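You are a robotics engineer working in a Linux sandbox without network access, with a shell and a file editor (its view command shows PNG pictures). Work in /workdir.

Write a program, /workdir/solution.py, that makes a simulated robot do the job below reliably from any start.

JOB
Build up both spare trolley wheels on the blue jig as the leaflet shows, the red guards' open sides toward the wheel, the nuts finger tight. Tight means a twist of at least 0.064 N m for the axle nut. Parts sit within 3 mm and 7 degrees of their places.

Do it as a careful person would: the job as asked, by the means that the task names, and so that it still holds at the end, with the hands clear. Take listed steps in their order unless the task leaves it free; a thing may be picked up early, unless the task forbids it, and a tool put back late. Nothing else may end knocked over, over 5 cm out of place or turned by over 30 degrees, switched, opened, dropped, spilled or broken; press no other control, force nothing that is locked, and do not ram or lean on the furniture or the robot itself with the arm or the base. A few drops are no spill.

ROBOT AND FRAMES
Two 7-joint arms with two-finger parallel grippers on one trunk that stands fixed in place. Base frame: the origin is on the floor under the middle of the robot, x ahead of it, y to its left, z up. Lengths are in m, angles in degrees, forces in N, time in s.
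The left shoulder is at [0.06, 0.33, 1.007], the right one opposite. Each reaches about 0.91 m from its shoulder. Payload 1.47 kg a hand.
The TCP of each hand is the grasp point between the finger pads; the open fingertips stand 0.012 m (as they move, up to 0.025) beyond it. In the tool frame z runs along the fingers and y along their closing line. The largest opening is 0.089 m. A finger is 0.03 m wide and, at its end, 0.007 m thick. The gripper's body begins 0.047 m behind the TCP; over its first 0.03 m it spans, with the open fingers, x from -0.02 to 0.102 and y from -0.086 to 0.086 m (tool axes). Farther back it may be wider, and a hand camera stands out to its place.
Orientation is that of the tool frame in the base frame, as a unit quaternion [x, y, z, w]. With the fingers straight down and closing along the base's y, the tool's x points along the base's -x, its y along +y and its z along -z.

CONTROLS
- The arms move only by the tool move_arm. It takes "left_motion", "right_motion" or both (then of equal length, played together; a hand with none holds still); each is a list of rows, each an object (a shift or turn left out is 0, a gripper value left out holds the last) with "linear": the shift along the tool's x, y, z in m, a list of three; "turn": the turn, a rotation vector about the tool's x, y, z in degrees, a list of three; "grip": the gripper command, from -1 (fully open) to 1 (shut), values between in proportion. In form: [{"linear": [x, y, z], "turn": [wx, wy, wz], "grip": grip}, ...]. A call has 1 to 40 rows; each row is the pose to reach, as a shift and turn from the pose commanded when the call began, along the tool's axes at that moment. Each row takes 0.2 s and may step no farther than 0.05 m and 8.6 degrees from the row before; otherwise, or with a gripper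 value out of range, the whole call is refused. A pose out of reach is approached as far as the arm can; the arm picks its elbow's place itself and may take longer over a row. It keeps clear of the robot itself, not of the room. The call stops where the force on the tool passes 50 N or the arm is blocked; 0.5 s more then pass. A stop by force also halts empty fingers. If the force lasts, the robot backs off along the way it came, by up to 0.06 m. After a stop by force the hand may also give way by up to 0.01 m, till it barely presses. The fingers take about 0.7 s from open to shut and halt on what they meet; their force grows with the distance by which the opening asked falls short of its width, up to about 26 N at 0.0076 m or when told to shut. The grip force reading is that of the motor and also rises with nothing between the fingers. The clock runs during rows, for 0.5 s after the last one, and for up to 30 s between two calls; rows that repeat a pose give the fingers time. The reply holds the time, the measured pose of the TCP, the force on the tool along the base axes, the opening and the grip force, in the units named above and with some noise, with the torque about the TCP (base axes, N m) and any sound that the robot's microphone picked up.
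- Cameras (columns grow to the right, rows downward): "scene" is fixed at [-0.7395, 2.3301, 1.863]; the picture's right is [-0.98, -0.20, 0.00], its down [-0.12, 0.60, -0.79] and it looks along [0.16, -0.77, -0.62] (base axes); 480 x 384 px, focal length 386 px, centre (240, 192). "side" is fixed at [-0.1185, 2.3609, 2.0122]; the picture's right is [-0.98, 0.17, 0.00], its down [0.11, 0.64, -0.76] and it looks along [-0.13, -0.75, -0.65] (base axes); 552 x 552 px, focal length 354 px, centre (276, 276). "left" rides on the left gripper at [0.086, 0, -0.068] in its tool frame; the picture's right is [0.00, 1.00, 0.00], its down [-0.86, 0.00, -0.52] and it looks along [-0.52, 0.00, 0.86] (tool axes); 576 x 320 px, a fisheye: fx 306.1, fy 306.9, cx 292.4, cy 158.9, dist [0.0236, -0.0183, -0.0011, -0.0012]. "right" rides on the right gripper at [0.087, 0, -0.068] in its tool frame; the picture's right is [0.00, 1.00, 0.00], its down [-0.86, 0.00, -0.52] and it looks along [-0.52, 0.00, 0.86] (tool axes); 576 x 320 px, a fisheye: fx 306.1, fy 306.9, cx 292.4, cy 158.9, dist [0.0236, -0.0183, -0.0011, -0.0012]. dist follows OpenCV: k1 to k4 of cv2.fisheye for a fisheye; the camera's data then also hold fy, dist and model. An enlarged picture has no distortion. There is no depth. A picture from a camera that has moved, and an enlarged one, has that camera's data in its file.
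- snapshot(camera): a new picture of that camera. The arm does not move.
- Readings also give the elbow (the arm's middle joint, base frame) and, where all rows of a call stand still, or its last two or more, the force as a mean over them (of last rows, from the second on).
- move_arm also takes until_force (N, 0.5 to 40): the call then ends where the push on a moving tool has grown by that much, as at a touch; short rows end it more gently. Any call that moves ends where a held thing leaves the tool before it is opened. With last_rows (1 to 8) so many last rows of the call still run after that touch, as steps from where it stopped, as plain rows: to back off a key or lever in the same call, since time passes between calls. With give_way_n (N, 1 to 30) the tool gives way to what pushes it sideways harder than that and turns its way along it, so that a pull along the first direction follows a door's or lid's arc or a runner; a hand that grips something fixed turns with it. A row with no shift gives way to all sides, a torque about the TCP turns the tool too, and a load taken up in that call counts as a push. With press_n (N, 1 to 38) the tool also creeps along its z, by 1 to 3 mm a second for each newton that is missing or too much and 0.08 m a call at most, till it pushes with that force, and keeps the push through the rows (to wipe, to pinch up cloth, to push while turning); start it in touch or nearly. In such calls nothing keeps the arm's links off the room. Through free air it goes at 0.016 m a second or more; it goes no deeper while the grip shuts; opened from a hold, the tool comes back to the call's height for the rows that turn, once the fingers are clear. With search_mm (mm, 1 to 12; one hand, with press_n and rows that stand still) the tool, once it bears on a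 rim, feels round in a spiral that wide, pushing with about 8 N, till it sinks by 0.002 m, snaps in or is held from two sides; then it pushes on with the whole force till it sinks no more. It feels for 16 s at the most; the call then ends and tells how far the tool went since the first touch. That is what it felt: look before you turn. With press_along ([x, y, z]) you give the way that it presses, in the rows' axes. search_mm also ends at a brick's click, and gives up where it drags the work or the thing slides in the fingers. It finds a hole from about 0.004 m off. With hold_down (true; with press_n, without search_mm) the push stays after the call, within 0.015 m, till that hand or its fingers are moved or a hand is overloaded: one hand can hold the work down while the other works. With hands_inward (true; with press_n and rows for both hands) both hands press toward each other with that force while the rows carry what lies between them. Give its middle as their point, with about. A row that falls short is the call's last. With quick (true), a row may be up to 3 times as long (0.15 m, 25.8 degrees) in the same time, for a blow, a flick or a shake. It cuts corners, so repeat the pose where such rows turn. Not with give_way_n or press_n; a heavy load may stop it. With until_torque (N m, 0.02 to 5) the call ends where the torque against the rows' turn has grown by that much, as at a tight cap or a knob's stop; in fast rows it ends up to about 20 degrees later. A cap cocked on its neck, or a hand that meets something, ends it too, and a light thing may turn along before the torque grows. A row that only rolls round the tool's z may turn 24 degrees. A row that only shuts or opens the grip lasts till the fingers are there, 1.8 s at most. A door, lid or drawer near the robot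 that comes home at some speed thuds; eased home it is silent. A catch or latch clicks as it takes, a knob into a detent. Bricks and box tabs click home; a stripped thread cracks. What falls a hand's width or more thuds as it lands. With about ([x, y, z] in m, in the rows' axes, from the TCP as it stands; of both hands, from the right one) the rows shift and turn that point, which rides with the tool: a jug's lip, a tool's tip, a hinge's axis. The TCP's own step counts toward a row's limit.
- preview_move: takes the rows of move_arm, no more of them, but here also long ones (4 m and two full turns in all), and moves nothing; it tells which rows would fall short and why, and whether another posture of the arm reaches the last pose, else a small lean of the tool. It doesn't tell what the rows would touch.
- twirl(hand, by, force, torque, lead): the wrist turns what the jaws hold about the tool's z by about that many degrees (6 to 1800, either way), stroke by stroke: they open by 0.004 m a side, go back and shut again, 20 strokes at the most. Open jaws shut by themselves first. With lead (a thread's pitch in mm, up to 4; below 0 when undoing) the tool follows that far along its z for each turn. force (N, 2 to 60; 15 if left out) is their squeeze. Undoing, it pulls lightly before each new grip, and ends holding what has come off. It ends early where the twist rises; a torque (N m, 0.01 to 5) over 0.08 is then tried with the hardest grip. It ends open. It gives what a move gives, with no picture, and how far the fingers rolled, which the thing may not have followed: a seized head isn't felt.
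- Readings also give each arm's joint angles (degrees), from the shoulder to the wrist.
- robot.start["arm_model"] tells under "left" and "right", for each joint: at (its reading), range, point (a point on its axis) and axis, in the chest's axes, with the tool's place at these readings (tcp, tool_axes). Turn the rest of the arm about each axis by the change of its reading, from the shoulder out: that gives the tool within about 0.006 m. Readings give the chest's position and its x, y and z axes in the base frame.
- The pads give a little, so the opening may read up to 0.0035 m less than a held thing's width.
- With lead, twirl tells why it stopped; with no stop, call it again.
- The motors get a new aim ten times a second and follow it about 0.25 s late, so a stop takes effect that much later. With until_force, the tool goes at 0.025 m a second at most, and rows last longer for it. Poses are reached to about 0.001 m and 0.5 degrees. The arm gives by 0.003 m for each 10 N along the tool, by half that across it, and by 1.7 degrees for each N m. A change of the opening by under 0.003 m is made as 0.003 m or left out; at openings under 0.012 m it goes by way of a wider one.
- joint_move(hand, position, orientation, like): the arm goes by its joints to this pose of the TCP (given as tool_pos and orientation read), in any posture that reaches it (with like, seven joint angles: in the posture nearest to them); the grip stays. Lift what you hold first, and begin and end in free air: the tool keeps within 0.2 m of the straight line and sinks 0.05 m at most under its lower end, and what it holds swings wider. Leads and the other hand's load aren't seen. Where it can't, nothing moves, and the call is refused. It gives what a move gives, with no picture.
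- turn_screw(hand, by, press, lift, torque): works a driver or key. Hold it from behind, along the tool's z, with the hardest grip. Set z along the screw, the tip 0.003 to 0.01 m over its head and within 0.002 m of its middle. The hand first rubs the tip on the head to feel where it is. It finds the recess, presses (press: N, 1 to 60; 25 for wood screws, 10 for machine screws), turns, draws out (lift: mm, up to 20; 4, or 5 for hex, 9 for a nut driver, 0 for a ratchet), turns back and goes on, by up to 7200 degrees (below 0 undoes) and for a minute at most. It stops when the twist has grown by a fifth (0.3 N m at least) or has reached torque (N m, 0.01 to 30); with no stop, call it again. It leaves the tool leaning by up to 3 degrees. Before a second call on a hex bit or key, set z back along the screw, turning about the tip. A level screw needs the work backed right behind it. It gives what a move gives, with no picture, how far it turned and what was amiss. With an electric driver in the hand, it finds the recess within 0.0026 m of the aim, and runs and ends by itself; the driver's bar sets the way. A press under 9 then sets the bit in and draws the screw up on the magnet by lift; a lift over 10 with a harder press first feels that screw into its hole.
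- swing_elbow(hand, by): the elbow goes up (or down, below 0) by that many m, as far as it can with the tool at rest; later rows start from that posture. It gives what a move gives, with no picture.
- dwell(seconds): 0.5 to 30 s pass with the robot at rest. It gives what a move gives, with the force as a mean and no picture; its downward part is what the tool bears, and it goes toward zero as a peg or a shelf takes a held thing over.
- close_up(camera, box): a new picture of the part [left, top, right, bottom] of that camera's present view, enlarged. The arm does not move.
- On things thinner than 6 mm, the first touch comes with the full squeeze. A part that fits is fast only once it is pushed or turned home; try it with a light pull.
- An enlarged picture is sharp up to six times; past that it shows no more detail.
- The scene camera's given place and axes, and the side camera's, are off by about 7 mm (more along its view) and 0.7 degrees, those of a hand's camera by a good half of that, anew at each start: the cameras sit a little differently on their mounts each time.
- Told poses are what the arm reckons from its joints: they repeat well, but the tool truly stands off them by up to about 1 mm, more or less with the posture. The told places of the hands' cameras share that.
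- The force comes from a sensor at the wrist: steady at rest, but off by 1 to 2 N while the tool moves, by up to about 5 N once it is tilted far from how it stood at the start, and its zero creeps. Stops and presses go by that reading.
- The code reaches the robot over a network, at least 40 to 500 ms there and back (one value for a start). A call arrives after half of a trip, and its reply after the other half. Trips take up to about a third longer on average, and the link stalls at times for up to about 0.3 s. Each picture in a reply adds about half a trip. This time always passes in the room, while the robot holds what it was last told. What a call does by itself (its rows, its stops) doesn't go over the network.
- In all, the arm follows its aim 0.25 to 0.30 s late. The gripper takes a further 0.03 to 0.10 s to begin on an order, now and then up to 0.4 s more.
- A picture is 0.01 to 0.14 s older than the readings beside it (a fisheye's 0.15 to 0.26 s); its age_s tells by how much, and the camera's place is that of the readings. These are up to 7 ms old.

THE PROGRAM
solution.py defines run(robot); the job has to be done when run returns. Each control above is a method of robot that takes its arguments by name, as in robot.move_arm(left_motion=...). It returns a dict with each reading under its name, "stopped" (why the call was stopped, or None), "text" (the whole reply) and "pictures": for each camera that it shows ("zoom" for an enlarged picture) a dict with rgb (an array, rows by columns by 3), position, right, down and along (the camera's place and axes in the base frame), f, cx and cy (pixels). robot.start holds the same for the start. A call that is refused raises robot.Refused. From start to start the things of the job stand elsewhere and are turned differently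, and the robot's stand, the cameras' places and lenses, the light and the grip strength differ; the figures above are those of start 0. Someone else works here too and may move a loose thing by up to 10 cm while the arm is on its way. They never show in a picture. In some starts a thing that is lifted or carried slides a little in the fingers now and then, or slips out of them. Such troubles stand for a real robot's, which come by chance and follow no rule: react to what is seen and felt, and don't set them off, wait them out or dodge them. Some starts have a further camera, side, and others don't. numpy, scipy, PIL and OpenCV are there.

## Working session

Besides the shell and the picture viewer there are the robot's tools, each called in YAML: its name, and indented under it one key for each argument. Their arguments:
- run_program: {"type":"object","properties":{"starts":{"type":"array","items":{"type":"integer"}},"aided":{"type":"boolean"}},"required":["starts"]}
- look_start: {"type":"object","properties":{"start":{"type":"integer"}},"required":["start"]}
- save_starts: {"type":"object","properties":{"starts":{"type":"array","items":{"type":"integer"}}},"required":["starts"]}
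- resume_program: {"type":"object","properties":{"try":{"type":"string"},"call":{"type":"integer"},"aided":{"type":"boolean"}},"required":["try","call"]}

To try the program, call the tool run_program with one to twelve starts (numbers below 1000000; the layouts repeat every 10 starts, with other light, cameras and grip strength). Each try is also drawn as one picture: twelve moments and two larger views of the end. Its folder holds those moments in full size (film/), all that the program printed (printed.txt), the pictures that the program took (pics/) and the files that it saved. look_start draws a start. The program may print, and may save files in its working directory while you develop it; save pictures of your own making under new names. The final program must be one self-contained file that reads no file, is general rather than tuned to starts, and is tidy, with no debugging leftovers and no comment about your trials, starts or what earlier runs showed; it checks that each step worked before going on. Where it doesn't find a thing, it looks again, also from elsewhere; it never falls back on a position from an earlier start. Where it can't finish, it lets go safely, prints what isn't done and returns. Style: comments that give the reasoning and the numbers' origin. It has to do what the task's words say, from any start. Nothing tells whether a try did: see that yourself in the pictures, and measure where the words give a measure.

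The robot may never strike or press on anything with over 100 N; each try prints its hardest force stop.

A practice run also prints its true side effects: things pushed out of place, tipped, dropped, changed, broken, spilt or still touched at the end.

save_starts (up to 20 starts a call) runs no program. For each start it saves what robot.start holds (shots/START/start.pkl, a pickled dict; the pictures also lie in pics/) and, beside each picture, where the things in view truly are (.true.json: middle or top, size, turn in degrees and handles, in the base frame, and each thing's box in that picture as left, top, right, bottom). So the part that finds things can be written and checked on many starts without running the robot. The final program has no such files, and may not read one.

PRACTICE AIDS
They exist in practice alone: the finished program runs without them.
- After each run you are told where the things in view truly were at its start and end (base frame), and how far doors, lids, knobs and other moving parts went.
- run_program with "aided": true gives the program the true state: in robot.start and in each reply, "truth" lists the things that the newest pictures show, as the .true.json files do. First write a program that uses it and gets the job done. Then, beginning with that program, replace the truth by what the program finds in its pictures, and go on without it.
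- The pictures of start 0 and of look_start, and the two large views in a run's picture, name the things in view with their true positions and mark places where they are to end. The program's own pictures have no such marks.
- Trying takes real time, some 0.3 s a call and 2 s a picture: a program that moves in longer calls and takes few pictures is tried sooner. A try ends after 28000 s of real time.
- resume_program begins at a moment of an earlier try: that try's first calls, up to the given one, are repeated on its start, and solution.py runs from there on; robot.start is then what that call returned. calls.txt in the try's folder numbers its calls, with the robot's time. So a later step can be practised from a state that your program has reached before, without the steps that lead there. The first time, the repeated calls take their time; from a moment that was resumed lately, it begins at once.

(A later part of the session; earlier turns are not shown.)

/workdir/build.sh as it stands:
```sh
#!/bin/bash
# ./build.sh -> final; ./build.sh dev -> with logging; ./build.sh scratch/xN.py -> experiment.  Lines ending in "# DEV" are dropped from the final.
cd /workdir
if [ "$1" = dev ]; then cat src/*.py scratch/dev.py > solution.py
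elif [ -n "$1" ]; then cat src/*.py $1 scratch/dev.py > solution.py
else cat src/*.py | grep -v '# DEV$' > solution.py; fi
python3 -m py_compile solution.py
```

```bash
cd /workdir; cat src/e_plan.py
```

```text
# ---------------------------------------------------------------- the bench

WALL_GAP = 0.04  # from the bench's right edge to the wall beside it (felt with the hand)
BOARD, JIG, SOCKET_TOP = 0.010, 0.014, 0.0243  # heights over the bench
PIXEL = 2 * MM
CELL = 0.04  # a sweep tries each shape once in each such square; an enlarged picture holds 3 by 3 of them
LEVELS = (0, 9, 18)  # mm over the bench: parts stand on it, on the boards or on their pegs
TILE = 0.09  # a hunt takes a pair of pictures of each such square


def way_to(area):
    """How far each pixel of a map lies from an area."""
    return ndimage.distance_transform_edt(~area) * PIXEL if area.any() else np.full(area.shape, np.inf)


def room_in(area):
    return way_to(~area)


def cheapest_way(cost, start, goal):
    """The cells of a map (as flat indices) that lead from start to goal at the least cost."""
    index = np.arange(cost.size).reshape(cost.shape)
    pairs = [(index[1:], index[:-1], 1), (index[:, 1:], index[:, :-1], 1),
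             (index[1:, 1:], index[:-1, :-1], 1.41), (index[1:, :-1], index[:-1, 1:], 1.41)]
    a, b, length = np.hstack([[a.ravel(), b.ravel(), np.full(a.size, length)] for a, b, length in pairs])
    a, b = a.astype(int), b.astype(int)
    graph = sparse.csr_matrix(((cost.flat[a] + cost.flat[b]) * length, (a, b)), (cost.size, cost.size))
    onward, way = dijkstra(graph, directed=False, indices=goal, return_predecessors=True)[1], [start]
    while way[-1] != goal:
        way.append(onward[way[-1]])
    return way


class Ground:
    """A map of the bench, pieced together from wide pictures; rows run along x, columns along y."""

    def __init__(self, sockets=()):
        self.level = np.mean([socket.top[2] - SOCKET_TOP for socket in sockets]) if sockets else BENCH
        self.points = [0.44, -0.7, self.level] + np.moveaxis(np.mgrid[:320, :680, :1][..., 0], 0, -1) * PIXEL
        self.blue = self.top = self.jig = np.zeros(self.points.shape[:2], bool)
        self.height, self.wall = np.zeros(self.blue.shape), -np.inf
        if sockets:  # the jig is as blue as the bench: it measures 0.24 by 0.10 m round its sockets
            along = unit(sockets[0].place - sockets[1].place)
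            off = self.points - (sockets[0].place + sockets[1].place) / 2
            self.jig = (abs(off @ along) < 0.12) & (abs(off @ np.cross(along, UP)) < 0.05)

    def blue_in(self, view, rise):
        """Where the picture shows the bare top, if all in it lay so high over the bench."""
        points = self.points + UP * rise
        seen = view.shows(points) & (abs(points - view.place - [0.04, 0, 0])[..., :2] < (0.24, 0.36)).all(-1)
        hue = view.hue(points)  # the top is the bluest large thing in view, whatever the colour cast
        blue = seen & (hue > np.percentile(hue[seen & (points[..., 0] > 0.52)], 80) - 0.17)
        labels, _ = ndimage.label(ndimage.binary_opening(blue, np.ones((3, 3))))
        return labels == np.argmax([0, *np.bincount(labels.ravel())[1:]])

    def add(self, view):
        """Enter a wide picture; returns the hue of the bare top in it."""
        # What a board hides at the bench's level and also at that of its own top is just its footprint.
        bare = self.blue_in(view, 0)
        self.blue = self.blue | bare | self.blue_in(view, BOARD)
        # Things on the bench lie within the hull of the blue.  So does the leaflet at the back, beyond the
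        # jig and the boards; unlike them it has no blue behind it.
        hull = cv2.convexHull(np.argwhere(self.blue)[:, ::-1].astype(np.int32))
        self.top = cv2.fillConvexPoly(np.zeros(self.blue.shape, np.uint8), hull, 1) > 0
        self.top &= (np.cumsum(self.blue[::-1], 0)[::-1] > 0) | (self.points[..., 0] < 0.8)
        covered = self.top & ~self.blue
        boards = covered & (way_to(room_in(covered) > 0.055) < 0.08)  # wider than a wheel; out to the corners
        self.height = np.maximum(BOARD * boards, JIG * self.jig)
        self.off_top = way_to(self.top)
        self.wall = self.points[0, int(np.percentile(self.blue.argmax(1)[self.blue.any(1)], 20)), 1] - WALL_GAP
        return np.median(view.hue(self.points[bare]))

    def pixel_of(self, points):
        index = np.rint((points - self.points[0, 0])[..., :2] / PIXEL).astype(int)
        return tuple(np.clip(index, 0, np.array(self.blue.shape) - 1).T)

    def under(self, points):
        return self.level + self.height[self.pixel_of(points)]

    def near_top(self, point, within):
        """False for the floor, the next bench and the leaflet with its pictures of parts."""
        return self.off_top[self.pixel_of(point)] < within


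class Bench:
    """The two arms, and what they have seen of the bench."""

    def __init__(self, robot):
        self.left, self.right = self.arms = Arm(robot, "left"), Arm(robot, "right")
        self.ground = Ground()
        self.loose = []  # parts still to be fitted
        self.fixed = []  # sockets, fitted parts and emptied pegs
        self.mistaken = []  # finds that a closer look did not bear out

    def make_way_for(self, arm):
        for other in self.arms:
            if other is not arm:
                other.rest()
        return arm

    def found(self, shape):
        return sorted((part for part in self.loose if part.shape is shape), key=lambda part: -part.support)

    # -- the sweep, for upright parts

    def note(self, fit, view):
        """Keep a find, unless a thing with more edges to show for it lies on the same line of sight.

        A bearing's inner ring, for one, passes for a spacer."""
        def in_line(thing):
            return np.linalg.norm(np.cross(unit(fit.middle - view.place), thing.middle - fit.middle)) < 0.015

        if fit.support < SURE or not self.ground.near_top(fit.middle, fit.shape.radius + 0.005):
            return
        rivals = list(filter(in_line, self.loose))
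        known = self.fixed + [find for find in self.mistaken if find.shape is fit.shape]
        if not any(map(in_line, known)) and all(fit.evidence > rival.evidence for rival in rivals):
            self.loose = [part for part in self.loose if part not in rivals] + [fit]
            dbg(view, [fit], 'find', False)  # DEV

    def scan(self, view, cell, shapes):
        ray = unit(cell - view.place)
        for shape in shapes:
            middle = view.on_level(view.project(cell), self.ground.level + shape.height / 2)
            levels = LEVELS if shape.radius > 0.01 else LEVELS[1:2]  # a small part looks the same at all of them
            guesses = variants(Fit(shape, middle - UP * shape.height / 2), levels, range(0, 60, 15), ray)
            self.note(locate(view, guesses, 0.6 * CELL, (0.03, 0.004, 0)), view)

    def sweep(self, shapes, near, shift=0.0):
        """Look the bench over for these shapes, beginning round the point near; yields after each picture.

        From 0.36 m up, each lookout has two rows of three tiles in the part of the picture that the fingers
        leave clear.  With a shift, all is seen from elsewhere and under other glints."""
        def squares(middle, size, rows):
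            return sorted((middle + size * np.array([x, y, 0]) for x in rows for y in (-1, 0, 1)),
                          key=lambda square: apart(square, near))

        shift = np.array([0.4 * shift, shift, self.ground.level])
        blocks = [(shift + [x, y, 0.015], shift + [eye, max(y, -0.32), 0.36], lean)
                  for x, eye, lean in ((0.61, 0.64, 17), (0.85, 0.77, 31)) for y in (-0.42, -0.06, 0.3)]
        for middle, eye, lean in sorted(blocks, key=lambda block: apart(block[0], near)):
            arm, axes = self.make_way_for(self.left if eye[1] > 0.1 else self.right), hand_axes(0, lean)
            arm.travel(eye - axes @ arm.mount[0], axes, step=0.04, grip=-1)
            arm.blue += self.ground.add(arm.wide_view())
            self.right.wall = self.ground.wall
            for tile in squares(middle, 3 * CELL, (-0.5, 0.5)):
                cells = [cell for cell in squares(tile, CELL, (-1, 0, 1)) if self.ground.near_top(cell, CELL)]
                if cells:
                    view = arm.close_view(tile, 2 * CELL)
                    for cell in cells:
                        self.scan(view, cell, shapes)
                    if BOLT in shapes:
                        self.note(lying_bolt(view, tile, 1.5 * CELL), view)
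                    yield

    def search(self, shapes, near, enough):
        """Sweep until enough() holds, from other lookouts if need be."""
        return enough() or any(enough() for shift in (0.05, 0.0) for _ in self.sweep(shapes, near, shift))

    # -- the hunt, for a part that may lie any way

    def look_twice(self, spot, radius, back):
        """Enlarged pictures of what lies within radius of spot, from two places 0.14 m apart and 0.23 m up."""
        arm = self.make_way_for(self.left if spot[1] > 0 else self.right)
        # The hand leans more the farther out it looks: near the robot, a lean would straighten the wrist.
        above = np.array([min(0.36 + spot[0] / 2, 0.8) - back, max(spot[1], self.ground.wall + 0.2), self.ground.level + 0.23])
        axes, views = hand_axes(0, 22 + np.degrees(np.arctan2(spot[0] - above[0], 0.22))), []
        for eye in sorted((above + [0, aside, 0] for aside in (-0.07, 0.07)), key=lambda eye: apart(eye, arm.place)):
            arm.travel(eye - axes @ arm.mount[0], axes, grip=-1)
            views.append(arm.close_view(spot, radius))
        return views

    def could_lie(self, fit, views):
        """Of the right colour, and not off the bench, sunk into it, or where another thing or nothing was found."""
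        filling = fit.carry(fit.shape.filling)
        failures = sum(find.shape is fit.shape and apart(find.middle, fit.middle) < 0.004 for find in self.mistaken)
        return (all(map(fit.has_its_colour, views)) and self.ground.near_top(fit.middle, 0.004)
                and filling[:, 2].min() > self.ground.level - 0.004 and failures < 3
                and all(apart(fit.middle, part.middle) > min(part.shape.radius, 0.012) for part in self.loose)
                and all(thing.contains(filling).mean() < 0.2 for thing in self.loose + self.fixed))

    def recognise(self, views, shape, spot, most_tilt):
        """The best match in a pair of views, at any height up to that of a full stack."""
        if shape is BOLT and most_tilt:
            return lying_bolt_pair(views, spot, TILE / 2 + 0.01)
        small = [view.shrunk(spot, 44 / shape.size) for view in views]
        heights = shape.radius / 2 + np.arange(0.003, 0.062, 0.016)
        middles = [Fit(shape, at_height(spot, self.ground.level + height - shape.height / 2)) for height in heights]
        spins = (0, 20, 40) if shape is NUT else (0,)
        guesses = [guess for fit in middles for guess in attitudes(fit, most_tilt, 15, spins)]
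        roughs = []
        for rough in itertools.islice(match_pair(small, guesses, TILE / 2, 0.008), 1500):
            gaps = [np.linalg.norm(rough.middle - other.middle) + np.linalg.norm(rough.top - other.top) for other in roughs]
            if len(roughs) < 3 and min(gaps, default=1) > shape.size / 3 and self.could_lie(rough, views):
                roughs.append(rough)
        fits = [settle_pair(views, rough) for rough in roughs]
        dbg(views[0], fits, 'tile')  # DEV
        return max((fit for fit in fits if self.could_lie(fit, views)), key=lambda fit: fit.support, default=middles[0])

    def hunt(self, shape, near, reach):
        """The exact pose of a part that is not among the known ones, in widening rings round near; or None."""
        steps = np.arange(-round(reach / TILE), round(reach / TILE) + 1) * TILE
        spots = [spot for spot in grid(near[0] + steps, near[1] + steps, [self.ground.level + 0.02])
                 if self.ground.near_top(spot, TILE / 2)]
        for spot, back in sorted(itertools.product(spots, (0.0, 0.04)), key=lambda way: apart(way[0], near) + way[1]):
            views = self.look_twice(spot, TILE / 2 + shape.size / 2 + 0.012, back)
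            for most_tilt in (0, 90):
                fit = self.recognise(views, shape, spot, most_tilt)
                if fit.support > LIKELY:
                    close = self.look_twice(fit.middle, shape.size / 2 + 0.014, back)
                    lying = shape is BOLT and most_tilt
                    fit = lying_bolt_pair(close, fit.middle, 0.012) if lying else settle_pair(close, fit)
                    dbg(close[0], [fit], 'hunt')  # DEV
                    if fit.support > SURE and self.could_lie(fit, close):
                        # All but a bolt are alike at both ends, and are best taken with the top toward the robot.
                        away = shape is not BOLT and fit.axes[0, 2] > 0 and fit.tilt > 85
                        return fit.moved(turn=rot(unit(np.cross(fit.axes[:, 2], UP)) * np.pi * away))
        return None

    # -- room to move in

    def headroom(self, points, margin=0.0, but=None):
        """By how much these points clear the things under them; loose ones are known to some 4 mm only."""
        roofs = ([thing.roof(points, margin) for thing in self.fixed]
                 + [part.roof(points, margin + 0.004) + 0.002 for part in self.loose if part is not but])
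        return (points[:, 2] - np.max(roofs, 0)).min()

    def off_wall(self, arm, place, axes, points):
        """The room left beside the wall; the forearm's end reaches 0.086 m round the wrist (felt on the wall)."""
        return min(points[:, 1].min(), arm.wrist(place, axes)[1] - 0.086) - self.ground.wall - 0.008

    def free_spot(self, shape):
        """A bare place for a part, as near as may be to where both arms work best."""
        points = self.ground.points
        room = room_in(self.ground.blue & ~self.ground.jig)
        for thing in self.loose + self.fixed:
            room = np.minimum(room, apart(points, thing.middle) - thing.shape.size / 2)
        cost = apart(points, np.array([0.56, -0.12])) + 20 * np.maximum(shape.size / 2 + 0.03 - room, 0)
        return points.reshape(-1, 3)[cost.argmin()]

    def route(self, arm, start, goal, radius):
        """Points 10 mm apart that lead a part over ground where it would land flat and harm nothing, if it fell."""
        ground, coarse = self.ground, np.s_[::5, ::5]
        points, flat = ground.points[coarse], room_in(ndimage.laplace(ground.height) == 0)[coarse]
        cost = 1.0 + 8 * (flat < radius + 0.012)
        for thing in self.loose + self.fixed:
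            gap, tall = apart(points, thing.middle) - thing.shape.radius - radius, thing.top[2] > ground.level + 0.035
            cost = np.maximum(cost, 30 * (gap < 0.025) if tall else 9 * (gap < 0.012))
        cost += 30 * (room_in(ground.top)[coarse] < radius + 0.015) + 10 * (points[..., 1] < ground.wall + 0.13)
        cost += 300 * (apart(points, arm.shoulder) > max(apart(start, arm.shoulder), apart(goal, arm.shoulder)) + 0.01)
        cells = cheapest_way(cost, apart(points, start).argmin(), apart(points, goal).argmin())
        way = ndimage.uniform_filter1d(points.reshape(-1, 3)[cells], 3, axis=0, mode="nearest")
        return np.vstack([at_height(start, ground.level), way[1:-1], at_height(goal, ground.level)])
```

```bash
cd /workdir; cat src/f_grasp.py
```

```text
# ---------------------------------------------------------------- taking and carrying

# The leaflet's steps.  Lengths: the width that is gripped; how far below the part's top the fingertips go; its seat
# over the bolt's foot; and how far over that it may be let go, where the fingers can't follow it down.
Step = collections.namedtuple("Step", "name shape width depth seat fall")
STEPS = [Step(name, shape, *np.array(lengths) * MM) for name, shape, *lengths in (
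    ("bolt", BOLT, 8, 19, 0, 0.5),
    ("lower guard", GUARD_UP, 51.5, 7.5, 5, 20),
    ("lower bearing", BEARING, 22, 5, 8, 24),
    ("spacer", SPACER, 12.4, 7.5, 15, 22),
    ("wheel", WHEEL, 29, 6.5, 8, 8),  # by its hub: the tyre is wider than the jaws open
    ("upper bearing", BEARING, 22, 4.5, 25, 10),
    ("upper guard", GUARD_DOWN, 51.5, 7, 26, 7.5),
    ("nut", NUT, 13, 4.5, 35.3, 5))]
SOCKET_DEPTH = 0.0042
PLAY = 0.009  # the fingers pass a part with half of this to spare on each side
DIP = 1.5 * MM  # a leaning finger's corner goes this much lower than the point that it grips with
LYING = 55  # degrees of tilt from which a part counts as lying on its side
LOW = 0.033  # a part is carried this high over the bench: just over the others on their pegs

# The hand's pose on the part, and where that takes the part's foot with which axes of the hand.
Grasp = collections.namedtuple("Grasp", "arm place axes goal goal_axes onto_jig")


def bolt_foot(socket):
    return socket.top - UP * SOCKET_DEPTH


def grip_places(step, part, axes):
    """Places of the TCP at which a hand with these axes has the part between its pads, the firmest first."""
    def on_axis(share):
        return part.top - part.axes[:, 2] * share * step.depth

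    if part.tilt > LYING:  # the fingers' lower corners have to get under its widest line
        corner = finger_corner(step.width) * [np.sign(axes[2, 0]) or 1, 1, 1]
        return [on_axis(share) - way_out(axes) * under * MM - axes @ corner
                for under in (5, 4, 3, 2.2) for share in (0.75, 1.2, 0.4)]
    slope = axes[:, 0] @ part.axes[:, 2]
    edge = finger_corner(step.width) * [np.sign(slope) * max(0, 1 - DIP / 0.015 / max(abs(slope), 1e-3)), 1, 1]
    return [on_axis(share) - axes @ edge for share in (1, 0.8)]


class Handler(Bench):
    """Takes parts and carries them."""

    def __init__(self, robot):
        super().__init__(robot)
        self.held = None  # the part in the hand: arm, step, and its pose in the tool frame
        self.stray = None  # the place of a part that fell, or is not as it was seen
        self.missed = []  # the hand's axes in the grasps that failed in this step

    # -- planning

    def clearance(self, step, place, axes, but=None):
        """How much lower the hand could be, shut on the part or opened."""
        points = np.vstack([hand_points(step.width + play) for play in (MM, PLAY)]) @ axes.T + place
        return min(self.headroom(points, but=but), (points[:, 2] - self.ground.under(points)).min())

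    def can_take(self, arm, step, part, place, axes):
        points, rim = hand_points(step.width + PLAY) @ axes.T + place, part.hull[:24]
        sunk = max(0, (self.ground.under(rim) - rim[:, 2]).min())  # then the map or the first look is wrong
        way_in = points + way_out(axes) * np.arange(0, 0.04, 0.004)[:, None, None]
        return ((points[:, 2] - self.ground.under(points)).min() > -sunk and self.off_wall(arm, place, axes, points) > 0
                and all(self.headroom(stage, but=part) > 0 for stage in way_in[::4]) and not part.contains(way_in).any())

    def goals(self, step, part, socket):
        """Where to take a part, with the hand's leans to it that suit and the height that it may be let go from.

        If no one grasp gets it onto the jig, it is stood in a handier place, or first laid there lengthwise."""
        shape, spot = step.shape, self.free_spot(step.shape)
        # A nut is turned about the tool's axis, and under a steep lean a bolt tips in the fingers as it goes in.
        leans = range(1, 5) if shape is NUT else range(0, 46 if shape is BOLT else 63, 2)
        yield Fit(shape, bolt_foot(socket) + UP * step.seat, socket.axes), leans, step.fall, True
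        yield Fit(shape, spot), range(-40, 63, 2), 0.003 if shape is BOLT else 0.013, False
        if part.tilt > LYING:  # to stand it up, the wrist has to be on its top's side: best toward the robot
            turn = rot_z(180 - np.degrees(np.arctan2(part.axes[1, 2], part.axes[0, 2])))
            lying = part.moved(spot - at_height(part.middle, part.hull[:, 2].min()), turn)
            yield lying, [*range(-120, -59, 4), *range(60, 121, 4)], 0.003, False

    def ways(self, step, part, leans, like):
        """Arms and axes to take a part with, the least awkward first; failed closing directions come late."""
        ways, spins = [], range(0, 360, 5)
        if step.shape is NUT:  # by its flats; lying on one of them, by its corners
            spins = range(0, 360, 30) if part.tilt > LYING else range(30, 360, 60)
        for spin, lean in itertools.product(spins, leans):
            axes = part.axes @ hand_axes(spin, lean)
            cost = sum(40 * (abs(axes[:, 1] @ tried[:, 1]) > 0.9) + 40 * alike(axes, tried) for tried in self.missed)
            ways += [(cost + arm.awkwardness(part.middle, axes), arm, axes) for arm in self.arms
                     if like is None or arm is like.arm and alike(axes, like.axes)]
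        return [(arm, axes) for cost, arm, axes in sorted(ways, key=lambda way: way[0]) if cost < np.inf]

    def end_axes(self, arm, goal, held, turn, onto_jig):
        """The hand's axes that have a held part at its goal, turned by so much from the plainest ones."""
        axes = goal.axes @ held.axes.T
        if goal.tilt > LYING:
            return rot_z(turn) @ axes
        if onto_jig and held.shape is NUT:  # one degree of lean gives the reach to the farther socket
            return hand_axes(arm.heading_to(goal.place) + turn, 1)
        swing = arm.heading_to(goal.place) + turn - arm.heading_of(goal.place, axes)
        if onto_jig and held.shape is BOLT:  # its head fits the socket six ways
            swing -= wrap(swing, 60)
        return rot_z(swing) @ axes

    def plan(self, step, part, socket, like=None):
        """The first grasp that the arm can reach at both ends, with the hand clear of everything else."""
        for goal, leans, fall, onto_jig in self.goals(step, part, socket):
            spare = 0.002 if onto_jig and step.shape is NUT else 0.01
            for arm, axes in self.ways(step, part, leans, like):
                for place in grip_places(step, part, axes):
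                    if arm.spare_reach(place, axes) < 0.01 or not self.can_take(arm, step, part, place, axes):
                        continue
                    held = part.into(place, axes)
                    for turn in (0, 30, -30, 60, -60, 90, -90)[:3 if onto_jig else None]:
                        end_axes = self.end_axes(arm, goal, held, turn, onto_jig)
                        end = goal.middle - end_axes @ held.middle
                        if (arm.spare_reach(end, end_axes) > spare and arm.awkwardness(end, end_axes) < np.inf
                                and self.clearance(step, end, end_axes, part) > -fall):
                            print('   plan', arm.side, 'turn %.0f lean %.0f awk %.0f; end turn %.0f lean %.0f' % (arm.heading_of(place, axes) - arm.heading_to(place), np.degrees(np.arcsin(axes[2, 0])), arm.awkwardness(place, axes), arm.heading_of(end, end_axes) - arm.heading_to(end), np.degrees(np.arcsin(end_axes[2, 0]))), 'jig' if onto_jig else 'lie' if goal.tilt > LYING else 'stand', (held.place * 1000).round(1))  # DEV
                            return Grasp(arm, place, axes, end + end_axes @ held.place, end_axes, onto_jig)
        raise Trouble("there is no way to take it")

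    # -- taking

    def cruise(self):
        """A height of the TCP at which the fingers pass over everything."""
        return max(CRUISE, *(thing.hull[:, 2].max() + 0.048 for thing in self.loose + self.fixed))

    def inspect(self, step, part, grasp):
        """Bring the open hand over a part that the sweep found, and measure it from two places on the way."""
        arm, axes, size = grasp.arm, grasp.axes, step.shape.size / 2
        over = grasp.place + UP * (step.depth + 0.012)
        aside = over + UP * 0.028 - 0.035 * forward(axes)
        aside += UP * max(0, 0.008 - self.clearance(step, aside, axes))
        arm.travel(aside, axes, self.cruise(), grip=grip_for(step.width + PLAY))
        first = arm.close_view(part.middle, size + 0.016)
        seen = locate(first, variants(part, range(-9, 16, 3), (-10, 0, 10), part.middle - first.place), 0.014,
                      (0.02, 0.004, 0))
        dbg(first, [seen], 'first')  # DEV
        if seen.support > LIKELY:
            over += seen.place - part.place
            arm.go((at_height(over, arm.aim[2]), axes), (over, axes))
            second = arm.close_view(seen.middle, size + 0.008)
            seen = locate(second, variants(seen, range(-4, 5, 2), along=seen.middle - first.place), 0.003,
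                          (0.005, 0.004, 0))
            dbg(second, [seen], 'second')  # DEV
            if seen.support > LIKELY:
                return refine([first, second], seen, (0.003, 0.003, 0))
        self.mistaken.append(part)
        raise Trouble("it is not as it was seen")

    def take(self, step, part, socket, measured):
        """Close the fingers on a part.  Until that has worked, it counts as astray."""
        self.stray = part.middle
        grasp = self.plan(step, part, socket)
        arm = self.make_way_for(grasp.arm)
        arm.rest()
        if not measured:
            part = self.inspect(step, part, grasp)
            dbg(None, [part], 'both', False)  # DEV
            grasp = self.plan(step, part, socket, grasp)
        self.missed.append(grasp.axes)
        lowest = (hand_points(step.width + PLAY) @ grasp.axes[2]).min() + grasp.place[2]
        over = grasp.place + way_out(grasp.axes) * (part.hull[:, 2].max() + 0.003 - lowest) / way_out(grasp.axes)[2]
        height = max(self.cruise(), over[2]) if measured else arm.aim[2]
        arm.travel(over, grasp.axes, height, grip=grip_for(step.width + PLAY), rest=0)
        arm.go((grasp.place, grasp.axes), step=2.5 * MM, rest=0, until_force=6)
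        if np.linalg.norm(arm.place - grasp.place) > 2.5 * MM:
            raise Trouble("the fingers met something on their way down")
        arm.shut()
        if not -0.0035 < arm.opening - step.width < 0.0025:
            arm.set_fingers(step.width + PLAY)
            self.mistaken.append(part)
            raise Trouble("the fingers did not close on it")
        held = part.into(arm.place, arm.axes)
        self.held, self.stray = (arm, step, held.moved(np.array([0, -held.middle[1], 0]))), None
        self.missed.pop()
        if not measured and part.place[2] > self.ground.level + BOARD + 0.001:
            self.fixed.append(Fit(peg_for(step.shape), at_height(part.place, self.ground.level + BOARD)))
        return grasp

    # -- carrying

    def in_hand(self):
        """Look at the held part, which may have slid, and return its pose in the tool frame."""
        arm, step, held = self.held
        if arm.opening < step.width - 0.0035:
            raise Slipped("it slipped out of the fingers")
        guess = held.out_of(arm.place, arm.axes)
        view = arm.close_view(guess.middle, step.shape.size / 2 + 0.01)
        fit = locate(view, [guess], 0.003, (0.002, 0.0007, 2))
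        dbg(view, [fit], 'held')  # DEV
        if fit.support < SURE:
            tilted = [guess.moved(turn=rot(arm.axes[:, 1] * np.radians(tilt))) for tilt in range(-30, 31, 6)]
            guesses = [raised for guess in tilted for raised in variants(guess, range(-12, 7, 3))]
            fit = max(fit, locate(view, guesses, 0.01, (0.005, 0.002, 4)), key=lambda fit: fit.support)
            dbg(view, [fit], 'held_wide')  # DEV
        if fit.support > LIKELY:
            print('   slid', ((fit.middle - guess.middle) @ arm.axes * 1000).round(2), Rotation.from_matrix(arm.axes.T @ fit.axes @ guess.axes.T @ arm.axes).as_rotvec(degrees=True).round(1))  # DEV
            self.held = arm, step, fit.into(arm.place, arm.axes)
        return self.held[2]

    def carry(self, foot, axes, **options):
        """Take the held part's foot to this place at 0.1 m/s, low and by a safe route, 8 mm over all on the way."""
        arm, step, held = self.held
        goal, load = foot - axes @ held.place, np.vstack([hand_points(step.width), held.hull, held.carry(held.shape.filling)])
        way = self.route(arm, arm.aim + arm.aim_axes @ held.middle, goal + axes @ held.middle, step.shape.radius)
        swing = Rotation.from_matrix(axes @ arm.aim_axes.T).magnitude()
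        count = int(max(len(way) / 1.5, np.degrees(swing) / 7)) + 1
        way = np.stack([np.interp(np.linspace(0, len(way) - 1, count + 1), range(len(way)), x) for x in way.T], 1)
        places, turns = [], arm.turns_to(goal, axes, count)
        for spot, turned in zip(way, turns):
            points = load @ turned.T
            place = at_height(spot - turned @ held.middle, self.ground.level + LOW - points[:, 2].min())
            place[1] -= min(0, self.off_wall(arm, place, turned, points + place))
            places.append(place + UP * max(0, 0.008 - self.headroom(points + place, 0.01)))
        places = np.array(places)
        places[:, 2] = ndimage.maximum_filter1d(places[:, 2], 3)
        try:
            arm.go(*zip(places, turns), (at_height(goal, max(goal[2], places[-1, 2])), axes), (goal, axes),
                   step=0.022, far=True, **options)
        except Slipped:  # the arm stops some 30 mm farther on
            self.stray = way[max(0, apart(places, arm.place).argmin() - 2)]
            raise

    def lift(self):
        arm = self.held[0]
        if arm.shift(way_out(arm.aim_axes) * 0.014, step=0.005, rest=0, until_force=15):
            raise Trouble("it does not come off")

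    def let_go(self):
        arm, step, held = self.held
        self.held = None
        arm.set_fingers(step.width + PLAY)
        return held.out_of(arm.place, arm.axes)

    def put_down(self, foot, axes):
        """Lower the part onto the bench until it or a finger touches; it is the first choice from then on."""
        arm = self.held[0]
        self.carry(foot + UP * 0.022, axes, rest=0)
        arm.lower(0.034, 4)
        part = self.let_go()
        self.loose.append(part.moved(UP * (self.ground.level - part.hull[:, 2].min())))
        self.loose[-1].support = 1.0
        arm.rise(self.cruise())
```

```bash
cd /workdir; cat src/g_job.py; cat scratch/dev.py
```

```text
# ---------------------------------------------------------------- the job

TWIST = 0.1  # N m: half as much again as the 0.064 that the job asks for
THREAD = 1.25  # mm, the pitch of M8
SHORT = 0.068  # so far short of the bolt, the camera looks almost straight down on it, past even a wheel


class Job(Handler):
    def __init__(self, robot):
        super().__init__(robot)
        self.robot = robot
        self.sockets = {}
        self.to_do = [(step, side) for step in STEPS for side in ("left", "right")]
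        self.lost = {}  # where a part of each shape last went astray

    def prepare(self):
        """Find the jig, calibrate both cameras on it, and look the bench over."""
        def pair():
            """The jig's sockets stand 0.13 m apart; a wheel's hub alone may pass for one."""
            return next((sorted(two, key=lambda socket: -socket.place[1])
                         for two in itertools.combinations(self.found(SOCKET), 2)
                         if abs(apart(two[0].place, two[1].place) - 0.13) < 0.012), None)

        for arm in self.arms:
            arm.rest(first_move=True)
        if not self.search([SOCKET], np.array([0.62, -0.06, BENCH]), pair):
            raise Fatal("the jig was not found")
        self.sockets = {arm.side: self.make_way_for(arm).calibrate(socket) for arm, socket in zip(self.arms, pair())}
        self.loose, self.fixed = [], list(self.sockets.values())
        self.ground = Ground(self.fixed)
        for _ in self.sweep(PARTS, np.array([0.6, -0.5, BENCH])):
            pass
        for part in self.loose: print('   loose', NAMES[part.shape], (part.place * 1000).round(), round(part.support, 2))  # DEV
        dbg_ground(self)  # DEV

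    def find(self, step, socket):
        """A part for this step, and whether its pose is exact.  One gone astray comes first: it may be in the way."""
        shape, wanted = step.shape, {step.shape for step, _ in self.to_do}
        if self.stray is not None:
            self.lost[shape], self.stray = self.stray, None
            if part := self.hunt(shape, self.lost[shape], TILE):
                return part, True
        near = self.lost.get(shape, socket.place)
        while self.search([shape for shape in PARTS if shape in wanted], near, lambda: self.found(shape)):
            rough = self.found(shape)[0]
            self.loose.remove(rough)
            if rough.tilt < LYING:
                return rough, False
            if part := self.hunt(shape, rough.middle, 0):
                return part, True
            self.mistaken.append(rough)
        if part := self.hunt(shape, near, 1.0):
            return part, True
        raise Fatal("it was not found")

    # -- fitting

    def find_axis(self, arm, step, socket):
        """The place of the bolt's foot, and the socket's turn, as this arm sees them from where it is."""
        guess = socket if step.shape is BOLT else Fit(BOLT_END, bolt_foot(socket))
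        view = arm.close_view(guess.top, guess.shape.radius + 0.006)
        fit = locate(view, [guess], 0.004, (0.004, 0.0003, 0))
        dbg(view, [fit], 'axis')  # DEV
        if fit.support < LIKELY:
            raise Trouble("its place on the jig can't be seen")
        return at_height(fit.place, bolt_foot(socket)[2]), fit.yaw

    def square_up(self, axes):
        """The axes nearest to these in which the held part stands upright."""
        part = self.held[2].out_of(0.0, axes)
        return axes if part.tilt < 2 else rot(unit(np.cross(part.axes[:, 2], UP)) * np.radians(part.tilt)) @ axes

    def bring_over(self, socket, axes):
        """Bring the held part 4 mm over its place, by the look of both; returns the place of the bolt's foot."""
        arm, step, _ = self.held
        mouth = SOCKET_DEPTH if step.shape is BOLT else BOLT.height
        self.carry(bolt_foot(socket) + UP * (mouth + 0.009) - SHORT * forward(axes), axes)
        foot, yaw = self.find_axis(arm, step, socket)
        held = self.in_hand()
        if step.shape is not NUT:
            axes = self.square_up(axes)
        elif held.out_of(0.0, axes).tilt > 7:
            raise Trouble("it is askew in the fingers")
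        if step.shape is BOLT:
            axes = rot_z(wrap(yaw - held.out_of(0.0, axes).yaw, 60)) @ axes
        place = foot + UP * mouth - axes @ held.place
        arm.go((at_height(arm.aim, place[2] + 0.009), axes), (place + UP * 0.009, axes), (place + UP * 0.004, axes),
               step=0.02, rest=1)
        print('   off', ((arm.place + arm.axes @ held.place - foot) * 1000).round(2))  # DEV
        if apart(arm.place, place) > 2 * MM:
            raise Trouble("the arm fell short")
        return foot

    def slide_on(self, socket, axes):
        """Lower the held part onto its place as far as the fingers can go along; True if it went."""
        arm, step, _ = self.held
        foot = self.bring_over(socket, axes)

        def proud():
            return (arm.place + arm.axes @ self.held[2].place - foot)[2] - step.seat

        def to_go():
            return min(proud(), self.clearance(step, arm.place, arm.axes))

        def is_on():
            return to_go() < 1.5 * MM or proud() < step.fall

        for push in (lambda: arm.lower(to_go(), 6), lambda: arm.lower(to_go(), 12), lambda: is_on() or arm.feel_in()):
            # A part that is stopped short may have slid in the fingers instead; a bolt's thin shank readily does.
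            if to_go() > 1.2 * MM and push() and (step.shape is BOLT or not is_on()):
                self.in_hand()
            print('   off', ((arm.place + arm.axes @ self.held[2].place - foot) * 1000).round(2), 'to go', round(to_go() * 1000, 1))  # DEV
        return is_on()

    def twirl(self, arm, by, lead):
        """True if the twist rose to 0.08 N m; for more, twirl grips so hard that it tips the stack."""
        reply = arm.take(self.robot.twirl(hand=arm.side, by=by, force=15, torque=0.08, lead=lead))
        return "torque asked for" in reply["text"]

    def grip_nut(self, arm, place, axes):
        """Shut the fingers on the nut; returns the twist that the wrist read while they were open."""
        arm.go((place, axes), grip=grip_for(NUT.size + PLAY))
        zero = arm.read("torque")[2]
        arm.shut()
        if arm.opening < NUT.size - 0.0035:
            raise Trouble("it fell off the bolt")
        return zero

    def tighten(self, arm):
        """Start the held nut on the thread and run it down, some 1600 degrees, until it bears TWIST.

        Between twirls the hand goes back to the bolt's axis and feels for the guard, to grip the nut's full height."""
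        if not arm.lower(0.008, 3, 0.7 * MM):
            raise Trouble("it does not meet the bolt")
        axis, axes = arm.place, arm.axes
        self.held, self.stray = None, axis
        self.twirl(arm, 300, THREAD)
        for _ in range(6):
            arm.go((at_height(axis, arm.aim[2] + MM), axes), grip=grip_for(NUT.size + PLAY))
            if not arm.lower(0.014, 3):
                raise Trouble("the guard under it can't be felt")
            low = at_height(axis, arm.place[2] + 1.3 * MM)
            arm.shift(UP * 0.004, rest=1)
            self.grip_nut(arm, low, axes)
            if self.twirl(arm, 720, 0.1):
                zero = self.grip_nut(arm, low, arm.aim_axes)
                for _ in range(10):  # on a tight nut, each such step adds some 0.02 N m
                    arm.go((arm.aim, arm.aim_axes @ rot_z(1.5)))
                    print('   twist', arm.read("torque")[2] - zero)  # DEV
                    if arm.read("torque")[2] - zero >= TWIST:
                        return
                arm.set_fingers(NUT.size + PLAY)
        raise Trouble("it does not get tight")

    # -- checking

    def proud_by(self, arm, step, socket):
        """How far the part is seen to stand over its seat, from two places; None if it can't be made out.

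        Such heights are off by a millimetre or so, but alike for the bolt's tip, which serves as a gauge."""
        foot, axes = bolt_foot(socket), hand_axes(arm.heading_to(socket.place), arm.least_lean(socket.top))
        part, gauge = Fit(step.shape, foot + UP * step.seat, socket.axes), Fit(BOLT_END, foot)
        if step.shape is BOLT:  # its head is sunk out of sight
            part, gauge = gauge, socket
        arm.rise(CRUISE)
        views = []
        for back in (0.0, 0.057):
            arm.travel(at_height(foot, CRUISE) - back * forward(axes), axes, grip=-1)
            views.append(arm.close_view(foot + UP * 0.025, max(step.shape.radius + 0.014, 0.032)))

        def rise_of(guess, rises):
            fits = [locate(view, variants(guess, rises, range(0, 60, 10)), 0.002, (0.002, 0.002, 1)) for view in views]
            place, miss = crossing(views, [fit.top for fit in fits])
            for view, fit in zip(views, fits): dbg(view, [fit], 'seat')  # DEV
            print('   seat', NAMES[guess.shape], ((place - guess.top) * 1000).round(2), round(miss * 1000, 2), [round(f.support, 2) for f in fits])  # DEV
            return (place - guess.top)[2] if min(fit.support for fit in fits) > LIKELY and miss < MM else None

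        rise = rise_of(part, (0, 2, 4, 7, 10))
        return rise if rise is None or step.shape is NUT else rise - (rise_of(gauge, (0,)) or 0.0)

    def press(self, step, socket):
        """Push a part home with a finger on either side of the bolt; returns how far it is felt to stand over its seat."""
        arm, opening = self.make_way_for(self.right), 0.011
        axes = hand_axes(arm.heading_to(socket.place), 1)
        over = UP * (BOLT.height + 0.006) - axes[:, 2] * finger_length(opening)
        arm.travel(bolt_foot(socket) + over - SHORT * forward(axes), axes, grip=grip_for(opening))
        foot, _ = self.find_axis(arm, step, socket)
        arm.go((foot + over, axes))
        top = step.seat + (0.003 if step.shape is GUARD_UP else step.shape.height)  # that guard's boss
        arm.lower(BOLT.height + 0.009 - top, 12)
        proud = (arm.place + arm.axes @ finger_corner(opening) - foot)[2] - top
        print('RES press', step.name, round(proud * 1000, 1), arm.read('force'))  # DEV
        arm.rise(CRUISE)
        return proud

    def seated(self, arm, step, socket):
        """Whether the part is in its place, by sight or else by touch.  A bearing often needs that push."""
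        proud = self.proud_by(arm, step, socket)
        if step.shape is NUT:  # tight and yet high means a crossed thread
            return proud is None or proud < 3 * MM
        if step.shape in (BOLT, SPACER):  # too narrow to press on; they are loose fits that stick high or not at all
            return proud is not None and abs(proud) < 2.5 * MM
        return proud is not None and abs(proud) < 0.9 * MM or abs(self.press(step, socket)) < 1.5 * MM

    # -- the steps

    def attempt(self, step, socket):
        """One go at a step; True if it is done, False if the part has only got to a better place."""
        part, measured = self.find(step, socket)
        on_axis = apart(part.middle, socket.place) < 3 * MM and part.tilt < 20
        if on_axis and step.shape is not NUT and self.seated(self.make_way_for(self.right), step, socket):
            return True
        grasp = self.take(step, part, socket, measured)
        arm = grasp.arm
        # A nut on the bolt may have caught the thread, and would lift the whole stack.
        if not (on_axis and step.shape is NUT):
            self.lift()
            if not grasp.onto_jig:
                self.put_down(grasp.goal, grasp.goal_axes)
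                return False
            if step.shape is NUT:
                self.bring_over(socket, grasp.goal_axes)
            elif not any(self.slide_on(socket, grasp.goal_axes) for _ in range(3)):
                raise Trouble("it does not go on")
        if step.shape is NUT:
            self.tighten(arm)
            arm.set_fingers(step.width + PLAY)
        else:
            self.let_go()
        self.stray = socket.place
        if not self.seated(arm, step, socket):
            raise Trouble("it is not in its place")
        self.stray = None
        return True

    def recover(self, trouble):
        """Empty the hand and raise it over whatever may have fallen, so that the step can begin anew."""
        if self.held and not isinstance(trouble, Slipped):
            arm, step, _ = self.held
            spot, axes = self.free_spot(step.shape), self.square_up(arm.aim_axes)
            with contextlib.suppress(Trouble):
                self.put_down(spot, rot_z(arm.heading_to(spot) - arm.heading_of(spot, axes)) @ axes)
        if self.held:
            part = self.let_go()
            self.stray = part.middle if self.stray is None else self.stray
        for arm in self.arms:
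            if not arm.at_rest:
                arm.rise(self.ground.level + 0.16)

    def build(self):
        while self.to_do:
            step, side = self.to_do[0]
            dbg_save(self)  # DEV
            self.missed, troubles = [], []
            for _ in range(10):
                print('STEP', step.name, side)  # DEV
                try:
                    if self.attempt(step, self.sockets[side]):
                        break
                except Fatal:
                    raise
                except Trouble as trouble:
                    print('RES trouble', step.name, side, trouble, self.robot.n)  # DEV
                    troubles.append(str(trouble))
                    self.recover(trouble)
            else:
                raise Fatal("; ".join(dict.fromkeys(troubles)))
            self.fixed.append(Fit(step.shape, bolt_foot(self.sockets[side]) + UP * step.seat, self.sockets[side].axes))
            self.to_do.pop(0)
            if all(later.shape is not step.shape for later, _ in self.to_do):  # further finds of it were false
                self.loose = [part for part in self.loose if part.shape is not step.shape]


def run(robot):
    job = Job(robot)
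    try:
        job.prepare()
        job.build()
        print("Done: both wheels are built up and their nuts are tight.")
    except (Trouble, robot.Refused) as trouble:
        print(f"Not done: {', '.join(f'{side} {step.name}' for step, side in job.to_do)}.  At the first: {trouble}.")
        with contextlib.suppress(Trouble, robot.Refused):
            job.recover(trouble)
    for arm in job.arms:
        with contextlib.suppress(Trouble, robot.Refused):
            arm.rest()

# ======== development hooks
import pickle as _pk, time as _time
np.set_printoptions(suppress=True,linewidth=200)
_n=[0]
_print=print
def print(*a,**k):
    with open("log.txt","a") as f: _print(*a,file=f)
    if a and str(a[0]).startswith(("RES","Not done","Done")): _print(*a)
NAMES={v:k for k,v in list(globals().items()) if isinstance(v,Shape)}
def dbg(view,items,name,save=True):
    im=view.rgb.copy() if save else None
    for f,col in zip(items,[(0,255,0),(255,0,255),(0,255,255),(255,255,0)]*5):
        print('   fit',name,NAMES[f.shape],(f.place*1000).round(2),'yaw %.1f tilt %.1f sup %.2f'%(f.yaw,f.tilt,f.support),'d%03d'%(_n[0]+1) if save else '')
        if not save: continue
        p,n=outline(view,f.shape,f.place,f.axes,6)
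        for u,w in np.rint(view.project(p@f.axes.T+f.place)).astype(int): im[w:w+2,u:u+2]=col
    if save: _n[0]+=1; cv2.imwrite('d%03d_%s.jpg'%(_n[0],name),im[:,:,::-1])
def dbg_ground(job):
    g=job.ground; im=np.zeros(g.blue.shape+(3,),np.uint8); im[g.top]=(90,90,90); im[g.blue]=(160,90,40); im[g.height==BOARD]=(60,160,200); im[g.jig]=(255,160,0)
    for t in job.loose+job.fixed:
        r,c=g.pixel_of(t.middle); cv2.circle(im,(int(c),int(r)),int(t.shape.radius/PIXEL)+1,(0,0,255) if t in job.loose else (0,255,0),1)
    c=int(g.pixel_of(np.array([0.5,g.wall,0]))[1]); im[:,c]=255
    cv2.imwrite('ground.png',im[::-1,::-1]); print('wall',g.wall,'level',g.level)
class _P(_pk.Pickler):
    def persistent_id(s,o):
        if isinstance(o,Shape): return NAMES.get(o) or next('peg '+NAMES[q] for q in PARTS if peg_for(q) is o)
        if isinstance(o,Step): return 'step %d'%[q.name for q in STEPS].index(o.name)
class _U(_pk.Unpickler):
    def persistent_load(s,n): return peg_for(globals()[n[4:]]) if n.startswith('peg ') else STEPS[int(n[5:])] if n.startswith('step ') else globals()[n]
    def find_class(s,m,n): return globals()[n] if n in('Fit','Ground') else super().find_class(m,n)
def _flat(x):
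    if isinstance(x,Fit): return ('FIT',x.__dict__)
    if isinstance(x,list): return [_flat(y) for y in x]
    if isinstance(x,dict): return {k:_flat(v) for k,v in x.items()}
    return x
def _unflat(x):
    if isinstance(x,tuple) and len(x)==2 and isinstance(x[0],str) and x[0]=='FIT':
        f=Fit(None,None); f.__dict__.update(x[1]); return f
    if isinstance(x,list): return [_unflat(y) for y in x]
    if isinstance(x,dict): return {k:_unflat(v) for k,v in x.items()}
    return x
def dbg_save(job):
    import gzip
    st={k:_flat(v) for k,v in job.__dict__.items() if k not in('robot','left','right','arms','ground','held')}
    st['_ground']={k:(v.astype(np.float32) if k=='off_top' else v) for k,v in job.ground.__dict__.items() if k!='points'}
    st['_arms']={a.side:(a.mount_error,a.at_rest,a.wall,a.blue) for a in job.arms}
    with gzip.open('state_%d.pkl'%job.robot.n,'wb',1) as f: _P(f).dump(st)
def dbg_load(job,path):
    import gzip
    st=_U(gzip.open(path)).load(); g=st.pop('_ground'); a=st.pop('_arms'); job.__dict__.update(_unflat(st))
    job.ground=Ground(list(job.sockets.values())); job.ground.__dict__.update(g)
    for arm in job.arms: arm.mount_error,arm.at_rest,arm.wall,arm.blue=a[arm.side]
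class _Spy:
    def __init__(s,r):
        s._r=r; s.start=dict(r.start); s.Refused=r.Refused; s.n=0; s.seen=set(); s.t0=_time.time()
        if 'arm_model' not in s.start or 'left' not in s.start.get('pictures',{}):
            print('resumed',list(s.start)[:3])
            s.start.update(r.dwell(seconds=0.5))
            s.start['arm_model']={'left': {'at': [37.66, -6.27, -8.93, 121.41, -1.08, 64.76, -150.75], 'range': [[-175.0, 175.0], [-116.0, 118.0], [-175.0, 175.0], [-3.0, 181.0], [-175.0, 175.0], [-95.0, 178.0], [-175.0, 175.0]], 'point': [[0.06, 0.33, 0.0], [0.06, 0.33, 0.0], [0.0347, 0.3495, 0.2912], [0.0805, 0.3245, 0.2969], [0.3804, 0.1583, 0.2211], [0.3804, 0.1583, 0.2211], [0.4467, 0.1211, 0.1241]], 'axis': [[0.0, 0.0, -1.0], [0.611, 0.7916, 0.0], [0.0864, -0.0667, -0.994], [0.4814, 0.8763, -0.0169], [-0.7894, 0.4419, 0.4261], [0.4885, 0.8726, 0.0], [-0.0003, 0.0001, 1.0]], 'slides': [False, False, False, False, False, False, False], 'tcp': [0.4467, 0.1211, -0.0257], 'tool_axes': [[-1.0, -0.0001, -0.0003], [-0.0001, 1.0, -0.0001], [0.0003, -0.0001, -1.0]]}, 'right': {'at': [50.71, -13.0, -35.66, 119.8, -7.94, 71.03, -161.62], 'range': [[-175.0, 175.0], [-116.0, 118.0], [-175.0, 175.0], [-3.0, 181.0], [-175.0, 175.0], [-95.0, 178.0], [-175.0, 175.0]], 'point': [[0.06, -0.33, 0.0], [0.06, -0.33, 0.0], [0.0183, -0.381, 0.2855], [0.0683, -0.3682, 0.2951], [0.4027, -0.2685, 0.2561], [0.4027, -0.2685, 0.2561], [0.4747, -0.2445, 0.1591]], 'axis': [[0.0, 0.0, 1.0], [-0.774, 0.6332, 0.0], [-0.1425, -0.1741, 0.9744], [-0.2692, 0.9541, 0.1312], [0.8973, 0.2979, -0.3257], [-0.3149, 0.9491, 0.0006], [-0.0009, 0.0004, -1.0]], 'slides': [False, False, False, False, False, False, False], 'tcp': [0.4746, -0.2445, 0.0093], 'tool_axes': [[-1.0, 0.0004, 0.0009], [0.0004, 1.0, 0.0004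], [-0.0009, 0.0004, -1.0]]}}
            s.start['pictures']={h:r.snapshot(camera=h)['pictures'][h] for h in('left','right')}
            s.n=globals().get('RESUME',(0,-3))[1]+3
    def __getattr__(s,k):
        def call(**kw):
            if _time.time()-s.t0>globals().get('LIMIT',7800) or s.n>globals().get('CALLS',950): print('RES OUT OF TIME',s.n); raise SystemExit
            r=getattr(s._r,k)(**kw); s.n+=1
            for t in r.get('truth') or []:
                c=np.array(t['centre']); key=(t['name'],tuple(c.round(3)),round(t.get('tilt',0)))
                if key not in s.seen: s.seen.add(key); print('      truth',key[0],c,'tilt',key[2],'yaw',t.get('yaw'))
            if 't' in r:
                h=kw.get('hand') or ('left' if 'left_motion' in kw else 'right')
                opt={a:b for a,b in kw.items() if not a.endswith('_motion') and a not in('hand','position','orientation','like')}
                extra=[l for l in r['text'].split('\n') if not l.startswith(('t:','left_','right_','chest','right joints','left joints'))]
                if 'leant' in r['text']: print('RES LEANT',s.n,extra)
                print('#%d t%.0f %s %s %s'%(s.n,r['t'],k,h,opt or ''),r[h+'_tool_pos'],'F',r[h+'_force'],'op',r[h+'_opening'],'g',r[h+'_grasp_force'],'J',np.rint(r[h+'_joint angles']).astype(int),'E%.3f'%r[h+'_elbow'][1],' '.join(extra)[:260])
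            return r
        return call
if 'RESUME' in globals():
    Job.prepare=lambda job: dbg_load(job,'/workdir/runs/%s/state_%d.pkl'%RESUME)
_run=run
def run(robot):
    try: _run(_Spy(robot))
    except SystemExit: pass
```

```bash
cd /workdir; cat scratch/t30.py scratch/sim.py; cat scratch/ed.py; cat scratch/brief.sh scratch/calls.sh scratch/res.sh
```

```text
exec(open('/workdir/scratch/sim.py').read())
job=load('025_start57',140); g=job.ground
job.loose=[p for p in job.loose if p.shape is not BOLT]
print(chain(job,STEPS[0],posed(BOLT,np.array([0.7846,-0.4765,0.7445]),-64,94),'right',True))
rng=np.random.default_rng(0)
for k,hgt,tilt in ((0,0.0052,94),(3,0.0062,90),(7,0.0065,90)):
    step=STEPS[k]; room=room_in(g.top); edge=way_to(ndimage.laplace(g.height)!=0)
    for t in job.loose+job.fixed: room=np.minimum(room,apart(g.points,t.middle)-t.shape.size/2)
    cand=g.points[(room>step.shape.size/2+0.003)&(edge>step.shape.size/2)&(g.points[...,0]<0.86)&(g.points[...,1]<0.25)]
    res=collections.Counter(); t0=time.time(); bad=[]
    for i in range(25):
        c=cand[rng.integers(len(cand))].copy(); c[2]=g.under(c)+hgt; h=rng.uniform(-180,180)
        if k and abs(h)<90: h+=180
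        r=' '.join(chain(job,step,posed(step.shape,c,h,tilt),'right')); res[r]+=1
        if not r.endswith('jig'): bad.append((r,c.round(3),round(h)))
    print(step.name,dict(res),'%.1fs each'%((time.time()-t0)/25),bad,flush=True)
exec(open('/workdir/scratch/lib.py').read())
import builtins,time,io,contextlib
_src=open('/workdir/scratch/dev.py').read(); _src=_src[:_src.index('class _Spy')]; os.chdir('/tmp'); exec(_src); print=builtins.print
class R:
    start=pickle.load(open('/workdir/shots/0/start.pkl','rb')); n=0
def load(run,call):
    job=Job(R); dbg_load(job,f'/workdir/runs/{run}/state_{call}.pkl'); return job
def posed(shape,c,heading,tilt,spin=0): return Fit(shape,c-UP*shape.height/2).moved(turn=rot_z(heading)@rot([0,np.radians(tilt),0])@rot_z(spin))
def chain(job,step,part,side,show=False):
    out=[]
    for _ in range(4):
        try:
            with contextlib.redirect_stdout(sys.stdout if show else io.StringIO()): g=job.plan(step,part,job.sockets[side])
        except Trouble: return out+['NONE']
        if g.onto_jig: return out+['jig']
        part=Fit(step.shape,g.goal,g.goal_axes@g.axes.T@part.axes); out.append('lie' if part.tilt>LYING else 'stand')
    return out+['LOOP']
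def sub(path, a, b):
    path='/workdir/src/'+path if '/' not in path else path
    s=open(path).read(); assert s.count(a)==1,(path,s.count(a),a); open(path,'w').write(s.replace(a,b))
def between(path, a, b, new):
    """replace from the start of a up to (not including) b"""
    path='/workdir/src/'+path if '/' not in path else path
    s=open(path).read(); assert s.count(a)==1,(path,s.count(a),a); i=s.index(a); j=s.index(b,i+1) if b else len(s); open(path,'w').write(s[:i]+new+s[j:])
#!/bin/bash
# compact view of a run's log
grep -E "STEP|plan|fit both|slid|off |seat |RES|twirl|grip |fit axis|held_wide|press_n" $1/log.txt | grep -v "fit seat " | sed -E 's/ +/ /g; s/\[ /[/g; s/ \]/]/g; s/yaw -?0.0 //; s/tilt 0.0 //; s/fit both [A-Z_]+/B/; s/fit axis [A-Z_]+/A/; s/ d[0-9]{3}//; s/heading //' | awk '/^STEP/{printf "\n"} {printf "%s |",$0}' | cut -c1-${2:-700}
#!/bin/bash
# scratch/calls.sh RUNDIR from to [width]
awk -v a=$2 -v b=$3 '/^#/{n=substr($1,2)+0; on=(n>=a&&n<=b)} on' $1/log.txt | sed -E 's/ +/ /g; s/\[ /[/g; s/ \]/]/g; s/J \[[^]]*\] E-?[0-9.]+//; s/move_arm //' | cut -c1-${4:-210}
#!/bin/bash
# scratch/res.sh RUN CALL [extra.py] : build a program that resumes from a saved state
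cd /workdir; echo "RESUME=('$1',$2)" > scratch/_res.py; [ -n "$3" ] && cat $3 >> scratch/_res.py; ./build.sh scratch/_res.py
```

```bash
cd /workdir; ./build.sh dev; wc -l solution.py; timeout 550 python3 scratch/t30.py 2>&1 | tail -12
```

```text
1752 solution.py
   plan right turn -53 lean 26 awk 31; end turn -143 lean 26 lie [-30.5   0.   12.6]
   plan right turn 38 lean 54 awk 58; end turn -58 lean -40 stand [ 7.   0.  43.4]
   plan right turn 0 lean -0 awk 0; end turn 14 lean -0 jig [ 0.  -0.  48.2]
['lie', 'stand', 'jig']
bolt {'NONE': 4, 'stand jig': 16, 'lie stand jig': 5} 0.6s each [('NONE', array([0.828, 0.17 , 0.745]), -83), ('NONE', array([ 0.83 , -0.074,  0.745]), 83), ('NONE', array([0.818, 0.194, 0.745]), 67), ('NONE', array([ 0.852, -0.148,  0.745]), 54)]
spacer {'stand jig': 12, 'NONE': 3, 'jig': 7, 'lie stand jig': 3} 0.7s each [('NONE', array([ 0.702, -0.364,  0.756]), 206), ('NONE', array([ 0.73 , -0.344,  0.756]), 141), ('NONE', array([0.83 , 0.106, 0.746]), -97)]
nut {'lie stand jig': 6, 'NONE': 9, 'stand jig': 10} 0.4s each [('NONE', array([0.652, 0.05 , 0.747]), 178), ('NONE', array([0.844, 0.232, 0.747]), 93), ('NONE', array([0.644, 0.222, 0.757]), 191), ('NONE', array([0.84 , 0.07 , 0.747]), 262), ('NONE', array([0.81 , 0.026, 0.747]), -96), ('NONE', array([0.802, 0.086, 0.747]), 96), ('NONE', array([0.704, 0.072, 0.747]), 155), ('NONE', array([ 0.768, -0.036,  0.747]), 264), ('NONE', array([ 0.69 , -0.372,  0.757]), 259)]
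```

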